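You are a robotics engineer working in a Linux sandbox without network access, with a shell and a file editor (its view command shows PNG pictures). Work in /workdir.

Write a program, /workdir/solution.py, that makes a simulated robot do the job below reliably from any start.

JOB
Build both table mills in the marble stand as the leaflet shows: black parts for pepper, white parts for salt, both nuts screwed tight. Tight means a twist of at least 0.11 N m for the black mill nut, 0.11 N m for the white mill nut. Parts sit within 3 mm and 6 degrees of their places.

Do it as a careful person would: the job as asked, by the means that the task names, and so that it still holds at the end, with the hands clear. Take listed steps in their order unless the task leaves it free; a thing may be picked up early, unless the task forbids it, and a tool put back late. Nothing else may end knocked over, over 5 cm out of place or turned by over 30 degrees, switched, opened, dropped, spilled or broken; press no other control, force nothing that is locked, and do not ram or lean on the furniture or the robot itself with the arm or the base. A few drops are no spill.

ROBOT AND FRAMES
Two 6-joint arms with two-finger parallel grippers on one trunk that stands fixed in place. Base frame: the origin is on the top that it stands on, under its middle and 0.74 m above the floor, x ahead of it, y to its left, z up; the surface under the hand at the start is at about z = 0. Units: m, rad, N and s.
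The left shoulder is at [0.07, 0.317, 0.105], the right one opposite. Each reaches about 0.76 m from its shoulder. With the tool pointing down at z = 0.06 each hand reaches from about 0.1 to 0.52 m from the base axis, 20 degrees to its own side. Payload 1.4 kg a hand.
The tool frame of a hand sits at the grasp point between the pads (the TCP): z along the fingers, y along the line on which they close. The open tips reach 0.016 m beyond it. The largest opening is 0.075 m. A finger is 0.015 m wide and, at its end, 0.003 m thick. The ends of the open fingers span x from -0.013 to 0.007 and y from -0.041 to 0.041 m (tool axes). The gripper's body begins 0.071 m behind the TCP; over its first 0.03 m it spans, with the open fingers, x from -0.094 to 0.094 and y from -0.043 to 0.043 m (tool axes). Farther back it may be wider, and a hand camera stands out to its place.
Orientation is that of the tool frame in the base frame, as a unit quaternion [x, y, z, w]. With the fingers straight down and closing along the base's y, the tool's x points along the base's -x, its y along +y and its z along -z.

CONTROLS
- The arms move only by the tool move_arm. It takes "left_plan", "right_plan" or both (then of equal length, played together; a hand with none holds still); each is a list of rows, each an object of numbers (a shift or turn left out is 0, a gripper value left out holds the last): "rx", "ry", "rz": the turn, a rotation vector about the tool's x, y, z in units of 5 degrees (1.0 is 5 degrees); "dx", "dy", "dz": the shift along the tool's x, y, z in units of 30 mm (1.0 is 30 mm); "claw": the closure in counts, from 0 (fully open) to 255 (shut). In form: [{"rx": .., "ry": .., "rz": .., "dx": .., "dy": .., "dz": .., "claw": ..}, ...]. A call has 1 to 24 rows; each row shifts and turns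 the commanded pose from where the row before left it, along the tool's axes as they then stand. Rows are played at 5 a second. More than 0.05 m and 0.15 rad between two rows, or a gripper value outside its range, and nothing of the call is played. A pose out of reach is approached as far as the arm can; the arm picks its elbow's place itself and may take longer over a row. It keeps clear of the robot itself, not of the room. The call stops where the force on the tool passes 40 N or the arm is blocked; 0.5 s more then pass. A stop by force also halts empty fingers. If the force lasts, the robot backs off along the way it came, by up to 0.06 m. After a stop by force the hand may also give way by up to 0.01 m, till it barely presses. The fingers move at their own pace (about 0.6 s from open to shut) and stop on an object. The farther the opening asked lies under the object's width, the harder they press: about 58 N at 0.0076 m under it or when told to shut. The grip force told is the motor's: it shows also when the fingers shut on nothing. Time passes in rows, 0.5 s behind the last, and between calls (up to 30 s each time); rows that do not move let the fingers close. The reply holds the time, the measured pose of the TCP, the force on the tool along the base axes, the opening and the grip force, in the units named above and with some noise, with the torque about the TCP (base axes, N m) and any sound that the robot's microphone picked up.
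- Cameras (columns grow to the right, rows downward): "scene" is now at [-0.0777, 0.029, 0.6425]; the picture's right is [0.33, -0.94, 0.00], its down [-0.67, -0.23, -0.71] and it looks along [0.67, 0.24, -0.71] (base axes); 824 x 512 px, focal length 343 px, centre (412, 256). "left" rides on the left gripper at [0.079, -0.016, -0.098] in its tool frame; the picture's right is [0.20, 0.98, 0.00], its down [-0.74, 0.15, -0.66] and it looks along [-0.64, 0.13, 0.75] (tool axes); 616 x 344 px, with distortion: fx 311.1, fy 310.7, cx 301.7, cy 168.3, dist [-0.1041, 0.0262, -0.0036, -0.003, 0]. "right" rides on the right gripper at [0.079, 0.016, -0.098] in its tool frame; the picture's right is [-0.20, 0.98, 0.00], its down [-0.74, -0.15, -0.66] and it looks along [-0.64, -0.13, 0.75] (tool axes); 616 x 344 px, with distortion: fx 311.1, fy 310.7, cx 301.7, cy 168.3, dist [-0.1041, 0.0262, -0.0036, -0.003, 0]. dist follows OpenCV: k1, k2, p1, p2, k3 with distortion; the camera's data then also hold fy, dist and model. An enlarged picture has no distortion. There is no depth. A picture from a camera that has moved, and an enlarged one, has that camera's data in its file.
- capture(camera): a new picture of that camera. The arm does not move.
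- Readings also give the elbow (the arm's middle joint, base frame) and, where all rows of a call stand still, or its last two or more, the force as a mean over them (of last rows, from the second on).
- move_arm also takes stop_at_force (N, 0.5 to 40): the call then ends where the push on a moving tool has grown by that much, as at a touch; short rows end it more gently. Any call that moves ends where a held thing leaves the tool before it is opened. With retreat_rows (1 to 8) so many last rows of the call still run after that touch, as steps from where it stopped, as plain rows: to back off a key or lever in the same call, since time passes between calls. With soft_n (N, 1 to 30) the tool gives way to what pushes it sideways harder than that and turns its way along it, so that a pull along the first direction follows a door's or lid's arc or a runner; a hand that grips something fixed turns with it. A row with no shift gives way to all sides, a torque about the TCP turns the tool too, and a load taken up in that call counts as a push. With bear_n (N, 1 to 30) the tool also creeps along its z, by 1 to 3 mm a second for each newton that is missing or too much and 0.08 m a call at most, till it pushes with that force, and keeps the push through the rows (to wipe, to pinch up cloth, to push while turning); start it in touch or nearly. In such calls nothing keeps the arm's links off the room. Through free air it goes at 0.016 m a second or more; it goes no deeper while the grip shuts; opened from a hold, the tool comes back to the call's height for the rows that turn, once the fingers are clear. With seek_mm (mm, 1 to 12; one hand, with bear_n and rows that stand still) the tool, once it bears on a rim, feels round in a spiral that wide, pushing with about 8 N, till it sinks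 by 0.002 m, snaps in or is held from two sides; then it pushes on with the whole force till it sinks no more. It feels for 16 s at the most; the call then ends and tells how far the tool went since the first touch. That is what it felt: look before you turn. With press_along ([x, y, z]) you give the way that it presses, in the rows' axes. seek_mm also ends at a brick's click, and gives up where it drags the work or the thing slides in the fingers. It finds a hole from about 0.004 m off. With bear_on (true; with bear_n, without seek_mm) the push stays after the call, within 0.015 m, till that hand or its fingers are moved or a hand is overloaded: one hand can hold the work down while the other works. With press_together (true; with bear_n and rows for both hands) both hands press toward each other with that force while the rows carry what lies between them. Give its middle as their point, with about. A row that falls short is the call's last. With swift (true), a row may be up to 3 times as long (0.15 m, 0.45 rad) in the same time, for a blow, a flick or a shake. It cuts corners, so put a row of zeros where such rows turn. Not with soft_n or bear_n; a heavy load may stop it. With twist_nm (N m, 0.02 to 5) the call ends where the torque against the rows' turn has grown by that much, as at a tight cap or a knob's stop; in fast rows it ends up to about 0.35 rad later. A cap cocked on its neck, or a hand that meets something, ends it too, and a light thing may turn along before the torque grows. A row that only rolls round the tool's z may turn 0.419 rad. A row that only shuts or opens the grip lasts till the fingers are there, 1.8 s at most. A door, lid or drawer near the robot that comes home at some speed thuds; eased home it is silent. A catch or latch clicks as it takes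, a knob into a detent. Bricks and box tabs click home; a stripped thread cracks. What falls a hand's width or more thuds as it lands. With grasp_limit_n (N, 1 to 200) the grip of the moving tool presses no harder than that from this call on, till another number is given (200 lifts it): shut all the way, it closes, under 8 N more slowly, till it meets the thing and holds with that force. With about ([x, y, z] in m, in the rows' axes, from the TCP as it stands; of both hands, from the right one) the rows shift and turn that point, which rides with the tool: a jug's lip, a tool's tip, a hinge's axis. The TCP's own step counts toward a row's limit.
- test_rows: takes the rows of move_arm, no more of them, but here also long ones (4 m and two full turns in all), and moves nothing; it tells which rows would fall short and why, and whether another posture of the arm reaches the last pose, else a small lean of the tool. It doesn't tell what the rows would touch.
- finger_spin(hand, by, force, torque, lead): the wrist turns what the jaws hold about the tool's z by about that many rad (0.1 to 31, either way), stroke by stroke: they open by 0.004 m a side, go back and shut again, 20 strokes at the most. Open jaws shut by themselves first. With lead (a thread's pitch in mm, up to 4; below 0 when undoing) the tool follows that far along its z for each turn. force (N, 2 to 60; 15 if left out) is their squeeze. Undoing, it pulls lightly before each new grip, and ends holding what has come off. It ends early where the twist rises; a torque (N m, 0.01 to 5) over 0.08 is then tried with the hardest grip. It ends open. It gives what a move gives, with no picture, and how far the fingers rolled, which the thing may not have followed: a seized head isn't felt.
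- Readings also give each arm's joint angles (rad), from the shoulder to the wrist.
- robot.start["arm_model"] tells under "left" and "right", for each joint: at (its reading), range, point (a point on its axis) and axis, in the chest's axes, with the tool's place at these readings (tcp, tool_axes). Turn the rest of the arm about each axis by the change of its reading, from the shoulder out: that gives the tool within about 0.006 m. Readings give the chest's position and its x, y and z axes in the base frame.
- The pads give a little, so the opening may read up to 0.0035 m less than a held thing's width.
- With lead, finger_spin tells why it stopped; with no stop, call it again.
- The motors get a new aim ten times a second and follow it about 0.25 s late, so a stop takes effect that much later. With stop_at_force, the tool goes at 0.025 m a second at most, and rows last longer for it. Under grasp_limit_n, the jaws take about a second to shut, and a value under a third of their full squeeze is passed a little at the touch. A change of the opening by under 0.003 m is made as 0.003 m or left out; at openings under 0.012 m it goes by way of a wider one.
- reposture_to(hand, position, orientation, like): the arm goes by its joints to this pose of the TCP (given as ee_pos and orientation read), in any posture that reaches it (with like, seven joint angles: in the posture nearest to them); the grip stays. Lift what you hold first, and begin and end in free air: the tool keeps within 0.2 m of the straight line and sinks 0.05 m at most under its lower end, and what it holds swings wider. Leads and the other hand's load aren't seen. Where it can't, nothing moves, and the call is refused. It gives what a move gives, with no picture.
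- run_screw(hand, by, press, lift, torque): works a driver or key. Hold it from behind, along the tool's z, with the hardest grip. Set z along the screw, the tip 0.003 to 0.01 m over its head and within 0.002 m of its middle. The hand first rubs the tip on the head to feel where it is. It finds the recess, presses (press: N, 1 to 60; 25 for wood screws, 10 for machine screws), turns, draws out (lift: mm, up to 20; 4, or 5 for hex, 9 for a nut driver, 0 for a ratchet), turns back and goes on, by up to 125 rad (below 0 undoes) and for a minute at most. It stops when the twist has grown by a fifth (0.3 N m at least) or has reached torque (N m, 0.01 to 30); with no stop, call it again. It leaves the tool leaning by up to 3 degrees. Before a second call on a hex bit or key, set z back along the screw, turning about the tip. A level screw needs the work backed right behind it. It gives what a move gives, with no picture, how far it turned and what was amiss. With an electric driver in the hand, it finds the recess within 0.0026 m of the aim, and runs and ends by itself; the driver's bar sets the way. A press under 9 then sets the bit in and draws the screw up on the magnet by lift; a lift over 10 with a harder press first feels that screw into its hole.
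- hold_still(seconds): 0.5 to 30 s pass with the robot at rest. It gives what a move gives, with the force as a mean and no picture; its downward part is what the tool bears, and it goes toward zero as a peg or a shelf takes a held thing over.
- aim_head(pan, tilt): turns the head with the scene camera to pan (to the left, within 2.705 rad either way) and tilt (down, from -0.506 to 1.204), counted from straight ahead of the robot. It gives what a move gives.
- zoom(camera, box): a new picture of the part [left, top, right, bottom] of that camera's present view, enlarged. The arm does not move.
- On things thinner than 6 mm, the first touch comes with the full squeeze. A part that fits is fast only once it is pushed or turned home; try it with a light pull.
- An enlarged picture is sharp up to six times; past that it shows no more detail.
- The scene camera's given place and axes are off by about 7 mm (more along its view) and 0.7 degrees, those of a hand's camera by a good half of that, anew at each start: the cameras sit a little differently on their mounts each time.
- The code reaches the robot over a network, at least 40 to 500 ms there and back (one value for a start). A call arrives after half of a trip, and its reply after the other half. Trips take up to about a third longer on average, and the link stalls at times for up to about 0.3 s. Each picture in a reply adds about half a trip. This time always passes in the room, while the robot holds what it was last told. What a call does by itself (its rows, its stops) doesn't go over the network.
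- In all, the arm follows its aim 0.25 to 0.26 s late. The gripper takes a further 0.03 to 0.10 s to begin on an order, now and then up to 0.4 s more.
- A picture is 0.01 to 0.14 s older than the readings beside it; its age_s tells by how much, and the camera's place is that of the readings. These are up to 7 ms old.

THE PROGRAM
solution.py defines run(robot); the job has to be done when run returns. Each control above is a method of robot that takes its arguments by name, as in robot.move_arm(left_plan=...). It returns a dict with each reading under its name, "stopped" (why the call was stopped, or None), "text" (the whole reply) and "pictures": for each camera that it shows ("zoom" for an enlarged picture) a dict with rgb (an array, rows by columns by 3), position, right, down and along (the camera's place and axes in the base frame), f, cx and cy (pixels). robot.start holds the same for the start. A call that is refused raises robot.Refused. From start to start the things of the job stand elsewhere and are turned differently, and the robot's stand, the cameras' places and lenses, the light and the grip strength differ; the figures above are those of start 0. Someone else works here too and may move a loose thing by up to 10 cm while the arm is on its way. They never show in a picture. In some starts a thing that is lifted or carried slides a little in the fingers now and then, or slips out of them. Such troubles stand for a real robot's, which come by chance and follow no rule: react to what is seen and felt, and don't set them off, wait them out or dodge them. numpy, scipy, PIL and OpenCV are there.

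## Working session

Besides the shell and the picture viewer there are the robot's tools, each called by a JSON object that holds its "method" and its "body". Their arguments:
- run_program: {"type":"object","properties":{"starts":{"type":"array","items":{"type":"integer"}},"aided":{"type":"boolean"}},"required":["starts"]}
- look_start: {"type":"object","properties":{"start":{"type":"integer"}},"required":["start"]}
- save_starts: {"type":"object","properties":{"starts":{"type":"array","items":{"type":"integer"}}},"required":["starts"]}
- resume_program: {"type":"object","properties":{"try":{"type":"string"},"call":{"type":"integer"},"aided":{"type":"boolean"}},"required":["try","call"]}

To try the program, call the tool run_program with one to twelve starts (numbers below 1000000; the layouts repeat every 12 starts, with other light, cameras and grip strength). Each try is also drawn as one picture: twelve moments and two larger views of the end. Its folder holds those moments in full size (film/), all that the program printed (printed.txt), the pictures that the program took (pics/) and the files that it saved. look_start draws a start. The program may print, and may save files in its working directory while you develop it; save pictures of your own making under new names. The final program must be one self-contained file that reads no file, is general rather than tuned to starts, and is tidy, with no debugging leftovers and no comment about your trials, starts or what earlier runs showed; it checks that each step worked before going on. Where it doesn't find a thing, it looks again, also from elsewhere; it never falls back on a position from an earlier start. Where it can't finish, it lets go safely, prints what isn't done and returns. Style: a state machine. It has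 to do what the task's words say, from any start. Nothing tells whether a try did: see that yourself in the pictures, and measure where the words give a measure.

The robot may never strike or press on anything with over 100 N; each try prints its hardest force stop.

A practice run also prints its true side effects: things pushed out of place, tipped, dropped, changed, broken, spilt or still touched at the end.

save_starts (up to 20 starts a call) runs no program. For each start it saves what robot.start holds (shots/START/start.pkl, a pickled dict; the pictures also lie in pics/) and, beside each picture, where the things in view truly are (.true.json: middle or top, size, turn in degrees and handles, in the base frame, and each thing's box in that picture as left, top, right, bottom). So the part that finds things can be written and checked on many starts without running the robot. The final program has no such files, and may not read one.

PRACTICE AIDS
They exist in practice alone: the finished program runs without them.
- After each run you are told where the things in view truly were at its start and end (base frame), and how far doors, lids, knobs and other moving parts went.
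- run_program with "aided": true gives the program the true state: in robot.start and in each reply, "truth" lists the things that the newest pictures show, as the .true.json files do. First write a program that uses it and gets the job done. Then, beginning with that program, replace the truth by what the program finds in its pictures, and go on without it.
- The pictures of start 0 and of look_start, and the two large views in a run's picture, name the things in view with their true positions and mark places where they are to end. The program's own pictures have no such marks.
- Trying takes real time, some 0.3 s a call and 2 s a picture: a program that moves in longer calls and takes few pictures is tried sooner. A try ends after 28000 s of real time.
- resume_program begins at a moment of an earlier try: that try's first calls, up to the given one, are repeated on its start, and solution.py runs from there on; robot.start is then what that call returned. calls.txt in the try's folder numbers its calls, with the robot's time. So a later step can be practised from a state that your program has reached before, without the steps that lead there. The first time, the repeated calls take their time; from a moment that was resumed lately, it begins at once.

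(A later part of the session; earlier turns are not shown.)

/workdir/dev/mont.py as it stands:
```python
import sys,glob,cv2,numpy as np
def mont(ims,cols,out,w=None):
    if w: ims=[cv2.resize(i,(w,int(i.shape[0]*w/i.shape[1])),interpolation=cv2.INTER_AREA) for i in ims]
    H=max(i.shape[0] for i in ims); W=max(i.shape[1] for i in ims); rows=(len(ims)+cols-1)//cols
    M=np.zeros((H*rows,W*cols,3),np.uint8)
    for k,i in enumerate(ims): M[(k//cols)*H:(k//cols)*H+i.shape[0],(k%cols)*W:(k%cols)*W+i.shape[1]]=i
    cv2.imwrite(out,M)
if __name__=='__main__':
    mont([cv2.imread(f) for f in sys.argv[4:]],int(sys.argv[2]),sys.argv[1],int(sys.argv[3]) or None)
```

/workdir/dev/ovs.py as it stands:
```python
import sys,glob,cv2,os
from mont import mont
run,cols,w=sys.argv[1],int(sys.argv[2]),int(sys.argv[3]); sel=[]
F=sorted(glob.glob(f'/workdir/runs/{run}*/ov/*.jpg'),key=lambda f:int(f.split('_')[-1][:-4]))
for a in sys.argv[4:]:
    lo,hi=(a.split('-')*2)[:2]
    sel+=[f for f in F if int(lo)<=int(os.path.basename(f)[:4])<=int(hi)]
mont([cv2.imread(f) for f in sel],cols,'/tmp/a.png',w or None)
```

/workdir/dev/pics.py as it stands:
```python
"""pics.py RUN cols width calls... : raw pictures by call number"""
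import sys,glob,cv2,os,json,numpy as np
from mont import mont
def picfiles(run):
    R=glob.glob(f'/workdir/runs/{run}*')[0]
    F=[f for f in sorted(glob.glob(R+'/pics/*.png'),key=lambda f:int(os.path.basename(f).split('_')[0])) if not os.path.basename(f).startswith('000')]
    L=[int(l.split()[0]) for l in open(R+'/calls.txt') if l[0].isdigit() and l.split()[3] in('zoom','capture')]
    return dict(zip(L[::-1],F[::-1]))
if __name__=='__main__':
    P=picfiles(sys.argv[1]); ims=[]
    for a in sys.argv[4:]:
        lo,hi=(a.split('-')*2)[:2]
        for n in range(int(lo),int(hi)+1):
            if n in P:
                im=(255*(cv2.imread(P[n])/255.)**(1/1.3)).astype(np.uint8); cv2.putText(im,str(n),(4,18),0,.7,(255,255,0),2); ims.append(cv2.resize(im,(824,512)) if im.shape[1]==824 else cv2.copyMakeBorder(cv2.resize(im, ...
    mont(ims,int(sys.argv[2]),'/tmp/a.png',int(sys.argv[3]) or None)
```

View /workdir/runs/016_start0/film.png

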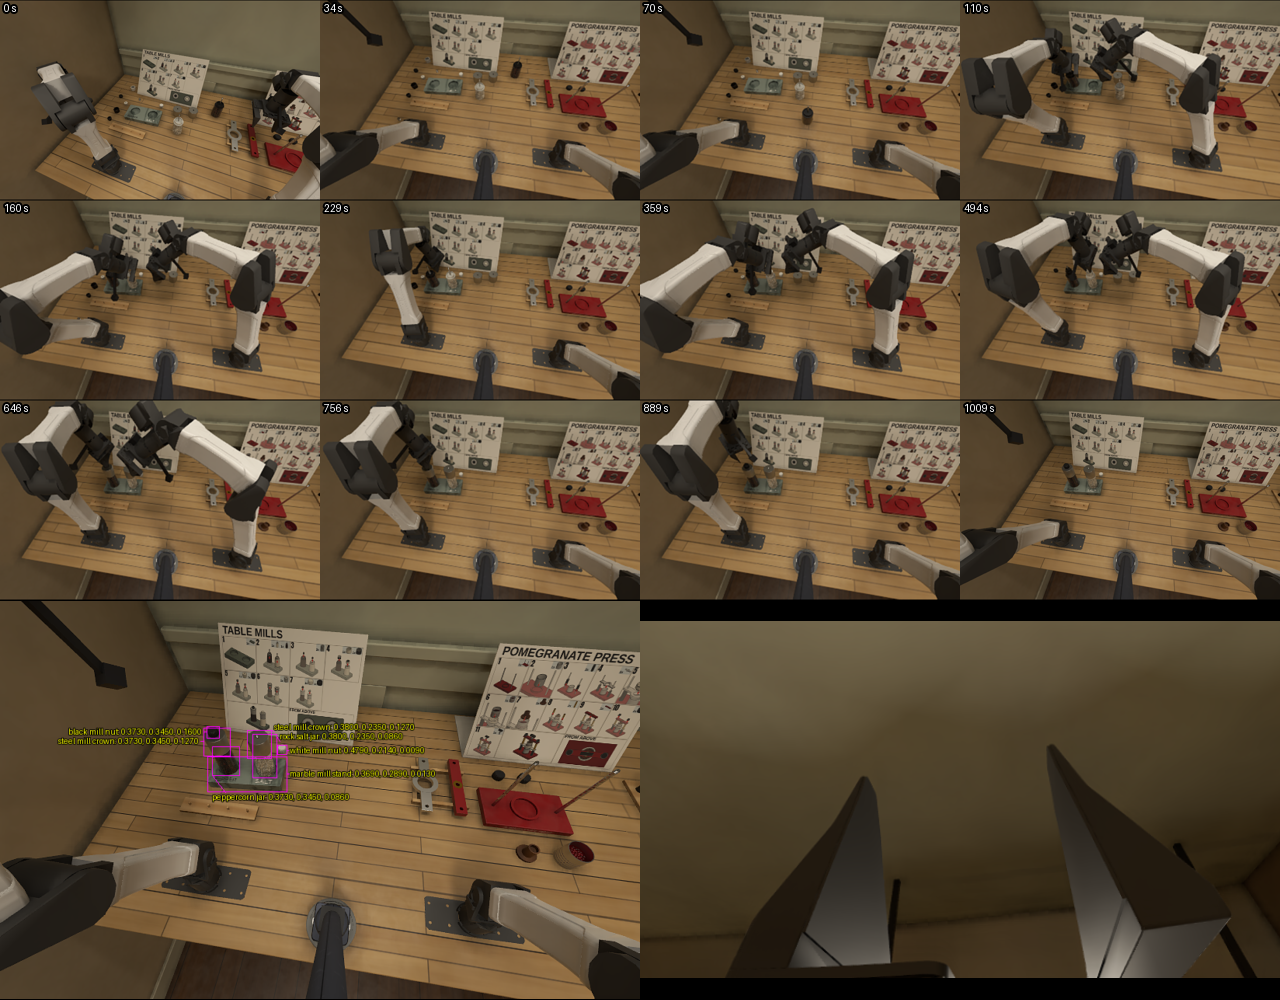

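```bash
cd /workdir; sed -n 164,201p runs/016_start0/printed.txt | cut -c1-200; for d in runs/013_*; do echo $d $(stat -c %y $d/calls.txt) $(wc -l < $d/calls.txt) $(ls -t --time-style=full-iso -l $d/pics | tail -1 | cut -c24-70); done; awk '{print $4}' runs/016_start0/calls.txt | sort | uniq -c; sed -n 430,450p runs/016_start0/calls.txt | cut -c1-200; ls -l --time-style=full-iso runs/016_start0/ov/*.jpg | awk '{print $7,$9}' | awk 'NR%25==1'
```

```text
[469 t467 cpu69] DELIVER
      no mill in right 476
      476 G [ -2.13  -1.1  178.71] 1.3 true [  2.  -2. 174.   1.   0.]  l[ -2.13  -1.1  178.71]0.70/0.74
      481 G [  4.2    0.09 154.34] 0.6 true [  4.   0. 154.   1.   0.]  l[ -0.47   0.55 158.64]0.69/0.73 r[  3.92  -0.31 153.97]0.90/0.76 h0.80[  1.26   0.25 155.03]
      484 G [  0.94   1.05 155.28] 1.9 true [  1.   1. 156.   2.   0.]  l[ -1.68   1.3  156.88]0.77/0.75 r[  1.1    0.79 155.53]0.88/0.81 h0.63[ -0.99   1.19 157.17]
      487 G [  0.05  -0.87 155.28] 1.5 true [  0.  -1. 156.   1.   0.]  l[ -2.46  -0.61 156.71]0.77/0.73 r[  0.31  -1.12 155.66]0.87/0.74 h0.61[ -1.5   -0.72 156.79]
      490 G [ -1.05  -0.66 153.01] 1.3 true [  0.  -1. 154.   1.   0.]  l[ -2.63  -0.49 153.99]0.77/0.73 r[ -0.91  -1.04 153.25]0.89/0.60 h0.60[ -1.55  -0.6  154.42]
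      493 G [  0.    -0.15 151.8 ] 1.1 true [  1.  -1. 152.   1.   0.]  l[ -1.95   0.05 153.04]0.77/0.75 r[  0.18  -0.62 152.09]0.87/0.60 h0.61[ -0.74  -0.11 153.19]
      stop 494 stopped in row 8 (left hand): the force on the tool changed by as much [-0.7 -0.1 -0.7] [-0.01 -0.01  0.01]
      496 G [ -0.06   0.72 139.18] 0.1 true [  0.   0. 139.   1.   0.]  l[ -2.54   0.98 141.03]0.74/0.75 r[ -0.02   0.39 139.11]0.82/0.51 h0.61[ -1.28   0.76 140.63]
      499 G [  0.02   0.54 114.44] 0.8 true [ -1.   0. 115.   1.   0.]  l[ -2.67   0.77 116.05]0.71/0.44 r[  0.23   0.41 114.72]0.81/0.58 h0.49[ -2.15   0.73 116.22]
      503 G [ -0.37   0.17 111.56] 1.1 true [ -1.   0. 112.   0.   0.]  l[ -2.53   0.4  113.63]0.78/0.77 r[ -0.04  -0.07 112.  ]0.83/0.55
the white cone is in the salt mill
[506 t506 cpu74] PICK left steel crown [455.68 104.14  25.  ]  lean 0.35
    recog 510 crown+1.0:0.76/0.83 crown+1.0:0.76/0.83 crown-1.0:0.55/0.57 pale 1.7 off [-4.71  2.5  -2.33]
      look 512 0.73 [ 3.43 -0.47 73.88]
      look 514 0.80 [ 6.14  0.51 50.74]
      look 516 0.85 [ 6.52  0.79 38.67]
      grip 519 [ 6.52  0.   38.67] -> [ 6.62 -0.18 38.36] [-0.34 -0.   -0.94] w 0.0514 0.83
[519 t521 cpu75] DELIVER
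      no mill in right 526
      526 G [-11.79  -2.92 183.06] 5.5 true [  1.   2. 177.   2.   0.]  l[-11.79  -2.92 183.06]0.57/0.81
      531 G [  9.74   4.45 152.25] 2.5 true [ 10.   5. 152.   3.   0.]  l[  3.79   2.37 155.84]0.63/0.81 r[  8.8    1.33 152.  ]0.74/0.85 h0.59[  8.89   0.85 148.59]
      534 G [ -0.55  -0.36 155.51] 1.8 true [  0.   0. 155.   2.   0.]  l[ -2.27  -0.98 156.73]0.65/0.83 r[ -1.04  -1.79 155.26]0.73/0.88 h0.57[ -1.08  -1.22 152.24]
      537 G [ -0.8    0.08 118.59] 1.3 true [ -1.   0. 119.   1.   0.]  l[ -1.42  -0.15 119.41]0.71/0.80 r[ -1.13  -0.35 118.15]0.77/0.78 h0.52[ -1.76  -0.36 116.47]
      540 G [ -0.41   0.32 115.19] 0.9 true [  0.   1. 115.   0.   0.]  l[ -1.03   0.1  115.76]0.78/0.82 r[ -0.73  -0.33 114.89]0.76/0.74 h0.54[ -1.38  -0.18 112.79]
      543 G [ -0.27   0.17 112.53] 0.4 true [  0.   0. 112.   0.   0.]  l[ -0.69   0.03 112.76]0.82/0.83 r[ -0.62  -1.13 112.69]0.77/0.71 h0.56[ -0.63  -0.41 109.94]
      546 G [-0.16 -0.12 89.93] 0.8 true [ 0.  1. 90.  0.  0.]  l[ 0.62  0.16 89.48]0.71/0.77 r[-0.21 -0.33 90.06]0.79/0.77 h0.59[-0.32  0.2  88.11]
      550 G [-0.14  0.16 90.27] 0.2 true [ 0.  1. 90.  0.  0.]  l[ 0.23  0.31 89.82]0.63/0.79 r[-0.35 -0.54 90.39]0.79/0.80
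the steel crown is in the pepper mill
[553 t558 cpu78] PICK left steel crown [475.59  13.41  25.  ]  lean 0.4
    recog 556 crown+1.0:0.80/0.87 crown+1.0:0.80/0.87 crown-1.0:0.53/0.55 pale 1.05 off [-4.72  2.34 -3.08]
      look 558 0.80 [ 4.66  2.26 73.81]
      look 560 0.82 [ 6.79  3.04 50.24]
      look 562 0.83 [ 7.49 -0.09 39.03]
      grip 565 [ 7.49  0.   39.03] -> [ 9.77 -0.91 37.01] [-0.4   0.   -0.92] w 0.0524 0.84
[565 t572 cpu79] DELIVER
      no mill in right 572
runs/013_start12 1970-01-01 00:00:00.000000000 +0000 73 t 358802 1970-01-01 00:00:00.000000000 +0000 07
runs/013_start13 1970-01-01 00:00:00.000000000 +0000 73 t 417439 1970-01-01 00:00:00.000000000 +0000 08
runs/013_start14 1970-01-01 00:00:00.000000000 +0000 73 t 594255 1970-01-01 00:00:00.000000000 +0000 08
runs/013_start15 1970-01-01 00:00:00.000000000 +0000 73 t 452805 1970-01-01 00:00:00.000000000 +0000 07
runs/013_start16 1970-01-01 00:00:00.000000000 +0000 73 t 542946 1970-01-01 00:00:00.000000000 +0000 07
runs/013_start17 1970-01-01 00:00:00.000000000 +0000 73 t 613464 1970-01-01 00:00:00.000000000 +0000 07
runs/013_start18 1970-01-01 00:00:00.000000000 +0000 73 t 424672 1970-01-01 00:00:00.000000000 +0000 07
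runs/013_start19 1970-01-01 00:00:00.000000000 +0000 73 t 438455 1970-01-01 00:00:00.000000000 +0000 07
runs/013_start20 1970-01-01 00:00:00.000000000 +0000 73 t 395860 1970-01-01 00:00:00.000000000 +0000 08
runs/013_start21 1970-01-01 00:00:00.000000000 +0000 73 t 478451 1970-01-01 00:00:00.000000000 +0000 08
runs/013_start22 1970-01-01 00:00:00.000000000 +0000 73 t 381091 1970-01-01 00:00:00.000000000 +0000 08
runs/013_start23 1970-01-01 00:00:00.000000000 +0000 73 t 370541 1970-01-01 00:00:00.000000000 +0000 08
      1 aim_head
      3 capture
    382 move_arm
    514 zoom
430 445.1 s zoom
431 445.4 s zoom
432 448.3 s move_arm
433 448.4 s zoom
434 448.6 s zoom
435 450.2 s move_arm
436 450.3 s zoom
437 450.6 s zoom
438 452.1 s move_arm
439 452.2 s zoom
440 452.5 s zoom
441 454.1 s move_arm
442 454.2 s zoom
443 454.4 s zoom
444 456.0 s move_arm
445 456.1 s zoom
446 456.4 s zoom
447 458.0 s move_arm
448 458.1 s zoom
449 458.3 s zoom
450 459.9 s move_arm
07:25:21.948950239 runs/016_start0/ov/0053_0.jpg
07:26:49.673399625 runs/016_start0/ov/0138_25.jpg
07:27:40.593727646 runs/016_start0/ov/0181_50.jpg
07:29:15.684875660 runs/016_start0/ov/0246_75.jpg
07:30:34.662268589 runs/016_start0/ov/0302_100.jpg
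07:31:44.899122707 runs/016_start0/ov/0352_125.jpg
07:33:24.866053928 runs/016_start0/ov/0422_150.jpg
07:34:58.654161041 runs/016_start0/ov/0486_175.jpg
07:36:06.442588847 runs/016_start0/ov/0540_200.jpg
07:37:26.248031538 runs/016_start0/ov/0595_225.jpg
07:38:48.401020598 runs/016_start0/ov/0651_250.jpg
07:42:45.120790404 runs/016_start0/ov/0735_275.jpg
07:48:12.448309916 runs/016_start0/ov/0834_300.jpg
```

```bash
cd /workdir; tail -32 runs/011_start0/printed.txt | cut -c1-220; echo; cut -c1-220 runs/012_start0/printed.txt | head -70
```

```text
s 0.1769 [-1.4 -0.9 -0.1] [0.0, 0.01, -0.05] [('own', 0.127, 52.0, 0), ('jar', 0.086, -125.0, 0), ('nut', 0.164, -72.0, 0)]
turned0 0.176 [-1.6  0.1  0.9] [-0.02, 0.09, 0.04] [('own', 0.127, 47.0, 1), ('jar', 0.086, -130.0, 1), ('nut', 0.164, -151.0, 1)]
turned1 0.1766 [-0.2  0.4 -0.1] [-0.07, 0.16, 0.07] [('own', 0.128, 45.0, 1), ('jar', 0.087, -132.0, 1), ('nut', 0.164, 129.0, 1)]
turned2 0.1759 [-2.1 -0.2  0.4] [0.0, 0.08, 0.02] [('own', 0.127, 44.0, 1), ('jar', 0.086, -133.0, 1), ('nut', 0.163, 50.0, 1)]
turned3 0.1752 [-1.2  0.2 -0.3] [-0.07, 0.06, 0.01] [('own', 0.127, 44.0, 1), ('jar', 0.086, -133.0, 1), ('nut', 0.163, -30.0, 1)]
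turned4 0.1754 [-2.   0.3  0.1] [-0.07, 0.14, 0.03] [('own', 0.128, 42.0, 1), ('jar', 0.086, -136.0, 1), ('nut', 0.163, -109.0, 1)]
turned5 0.1746 [-1.6  0.  -0.7] [0.0, 0.09, 0.01] [('own', 0.128, 41.0, 1), ('jar', 0.087, -136.0, 1), ('nut', 0.163, 171.0, 1)]
turned6 0.1749 [-0.4 -1.  -0.3] [-0.01, 0.02, 0.03] [('own', 0.127, 40.0, 1), ('jar', 0.086, -137.0, 1), ('nut', 0.162, 91.0, 1)]
turned7 0.174 [-2.   0.2  0.2] [-0.1, 0.13, 0.01] [('own', 0.128, 39.0, 1), ('jar', 0.087, -139.0, 1), ('nut', 0.162, 11.0, 1)]
turned8 0.1738 [-2.2 -0.1 -0.4] [-0.03, 0.07, 0.04] [('own', 0.128, 38.0, 2), ('jar', 0.087, -139.0, 2), ('nut', 0.162, -68.0, 2)]
turned9 0.1743 [-2.1  0.  -0.3] [0.0, 0.08, 0.04] [('own', 0.127, 38.0, 1), ('jar', 0.086, -140.0, 1), ('nut', 0.162, -148.0, 1)]
turned10 0.1753 [ 0.  -0.7  2.8] [-0.09, 0.08, 0.03] [('own', 0.128, 37.0, 1), ('jar', 0.087, -140.0, 1), ('nut', 0.162, 132.0, 1)]
turned11 0.1744 [-2.1  0.3  0.9] [-0.08, 0.03, 0.03] [('own', 0.127, 32.0, 0), ('jar', 0.086, -145.0, 0), ('nut', 0.161, 53.0, 0)]
turned12 0.1738 [-0.6 -0.1 -0.3] [-0.07, 0.08, -0.01] [('own', 0.127, 31.0, 1), ('jar', 0.086, -146.0, 1), ('nut', 0.161, -27.0, 1)]
turned13 0.1731 [-0.7  0.8  1.9] [-0.09, 0.05, 0.2] [('own', 0.128, 30.0, 1), ('jar', 0.087, -147.0, 1), ('nut', 0.161, -106.0, 1)]
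turned14 0.1732 [ 0.2 -0.2  0.5] [-0.01, 0.02, 0.06] [('own', 0.127, -48.0, 1), ('jar', 0.086, 135.0, 1), ('nut', 0.161, 175.0, 1)]
turned15 0.1728 [-1.  -0.5  0.2] [-0.13, 0.09, 0.1] [('own', 0.127, -125.0, 1), ('jar', 0.086, 58.0, 1), ('nut', 0.161, 97.0, 1)]
turned16 0.1735 [-1.5  0.3 -0.2] [0.02, 0.09, 0.1] [('own', 0.127, 158.0, 1), ('jar', 0.086, -19.0, 1), ('nut', 0.161, 18.0, 1)]
turned17 0.1735 [-0.4 -0.2  0.6] [0.06, -0.02, 0.1] [('own', 0.127, 85.0, 1), ('jar', 0.086, -92.0, 1), ('nut', 0.161, -56.0, 1)]
{'name': 'white mill nut', 'centre': [0.383, 0.234, 0.161], 'size': [0.026, 0.026, 0.017], 'yaw': -56.0, 'tilt': 1, 'foot_top_z': [0.152, 0.17]}

s 0.1738 [-0.15, -0.07, 0.01] [-0.04, -0.04, -0.04] [('jar', 0.086, -92.0, 0), ('nut', 0.161, -55.0, 0)] rel 37.0
press 0.002 0.1734 [0.37, -0.48, 5.72] [-0.03, -0.07, 0.01] [('jar', 0.086, -92.0, 0), ('nut', 0.161, -55.0, 0)] rel 37.0
   stopped stopped in row 3 (left hand): the torque grew by the amount asked; the
    {'stopped in row 3 (left hand)': 'the torque grew by the amount asked; the commanded pose is now the measured one'} stopped in row 3 (left hand): the torque grew by the amount asked; the commanded pose is now the mea
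turned 0.15 0.1737 [-0.8  0.6  0.1] [0.03, -0.02, -0.06] [('jar', 0.086, -94.0, 0), ('nut', 0.161, -57.0, 0)] rel 37.0
open 0.1747 [-1.17, 0.37, -1.8] [0.03, 0.0, 0.02] [('jar', 0.086, -94.0, 0), ('nut', 0.161, -57.0, 0)] rel 37.0
press 0.004 0.1758 [-0.2, 0.44, 7.1] [-0.05, -0.08, 0.01] [('jar', 0.086, -93.0, 0), ('nut', 0.161, -57.0, 0)] rel 36.0
   stopped stopped in row 3 (left hand): the torque grew by the amount asked; the
    {'stopped in row 3 (left hand)': 'the torque grew by the amount asked; the commanded pose is now the measured one'} stopped in row 3 (left hand): the torque grew by the amount asked; the commanded pose is now the mea
turned 0.15 0.1761 [-0.8 -0.7  1.6] [0.06, 0.01, -0.04] [('jar', 0.086, -95.0, 0), ('nut', 0.161, -58.0, 0)] rel 37.0
open 0.1775 [0.18, 0.16, -1.02] [-0.01, 0.01, -0.01] [('jar', 0.086, -95.0, 0), ('nut', 0.161, -58.0, 0)] rel 37.0
press 0.006 0.1751 [0.01, -0.77, 10.43] [0.24, 0.12, 0.01] [('jar', 0.086, -95.0, 0), ('nut', 0.161, -58.0, 0)] rel 37.0
   stopped stopped in row 3 (left hand): the torque grew by the amount asked; the
    {'stopped in row 3 (left hand)': 'the torque grew by the amount asked; the commanded pose is now the measured one'} stopped in row 3 (left hand): the torque grew by the amount asked; the commanded pose is now the mea
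turned 0.15 0.1756 [-1.4 -0.6  0.6] [0.07, 0.02, 0.01] [('jar', 0.086, -94.0, 0), ('nut', 0.161, -59.0, 0)] rel 35.0
open 0.178 [-0.07, -0.11, -0.47] [0.0, 0.05, -0.03] [('jar', 0.086, -94.0, 0), ('nut', 0.161, -59.0, 0)] rel 35.0
press 0.006 0.1752 [-0.84, -0.86, 12.36] [0.25, 0.09, 0.01] [('jar', 0.086, -94.0, 0), ('nut', 0.161, -59.0, 0)] rel 35.0
   stopped stopped in row 3 (left hand): the torque grew by the amount asked; the
    {'stopped in row 3 (left hand)': 'the torque grew by the amount asked; the commanded pose is now the measured one'} stopped in row 3 (left hand): the torque grew by the amount asked; the commanded pose is now the mea
turned 0.25 0.1756 [-0.6 -0.1  1.5] [-0.02, 0.01, 0.01] [('jar', 0.086, -95.0, 0), ('nut', 0.161, -61.0, 0)] rel 34.0
open 0.1783 [0.0, -0.21, -0.73] [0.01, 0.0, 0.01] [('jar', 0.086, -95.0, 0), ('nut', 0.16, -61.0, 0)] rel 34.0
press 0.009 0.1734 [-1.84, -0.88, 16.95] [0.27, 0.1, 0.06] [('jar', 0.086, -95.0, 0), ('nut', 0.161, -61.0, 0)] rel 34.0
   stopped stopped in row 6 (left hand): the torque grew by the amount asked; the
    {'stopped in row 6 (left hand)': 'the torque grew by the amount asked; the commanded pose is now the measured one'} stopped in row 6 (left hand): the torque grew by the amount asked; the commanded pose is now the mea
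turned 0.35 0.1744 [-1.1 -0.6  1.5] [0.09, -0.03, -0.02] [('jar', 0.086, -97.0, 0), ('nut', 0.161, -70.0, 0)] rel 27.0
open 0.1826 [-0.67, 0.13, -1.05] [0.0, -0.01, 0.02] [('jar', 0.086, -97.0, 0), ('nut', 0.16, -70.0, 0)] rel 27.0
press 0.012 0.1719 [-3.04, -0.85, 21.33] [0.28, 0.0, 0.05] [('jar', 0.086, -98.0, 0), ('nut', 0.161, -70.0, 0)] rel 28.0
turned 0.5 0.1723 [-3.7 -0.5 15.5] [-0.11, -0.06, 0.41] [('jar', 0.088, -106.0, 4), ('nut', 0.162, -85.0, 4)] rel 21.0
open 0.175 [-0.13, 0.0, -1.4] [-0.02, -0.04, 0.0] [('jar', 0.086, -109.0, 0), ('nut', 0.16, -88.0, 0)] rel 21.0
press 0.013 0.1716 [-2.82, -1.06, 22.15] [0.34, 0.13, 0.06] [('jar', 0.086, -109.0, 0), ('nut', 0.161, -88.0, 0)] rel 21.0
turned 0.8 0.172 [-1.  -0.1 14.1] [0.05, -0.14, 0.36] [('jar', 0.088, -122.0, 6), ('nut', 0.162, -103.0, 6)] rel 19.0
open 0.1752 [-1.07, 0.03, -1.97] [0.02, -0.01, -0.02] [('jar', 0.086, -122.0, 0), ('nut', 0.16, -103.0, 0)] rel 19.0
```

```bash
cd /workdir/dev; python pics.py 016 3 520 823 828 830 834 840 784 && echo ok
```

```text
ok
```

View /tmp/a.png

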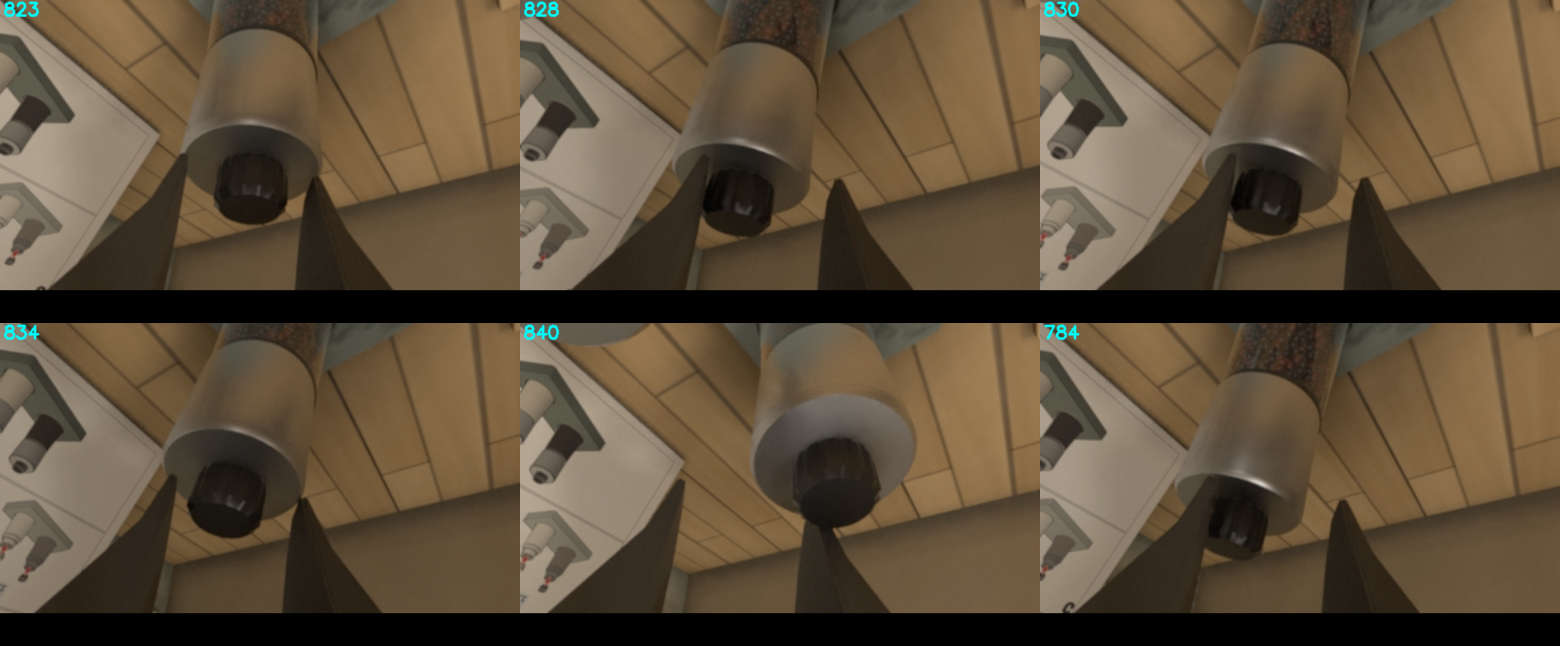

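```bash
cd /workdir/dev; python ovs.py 016 3 600 213-220 249-255
```

```text
(no output)
```

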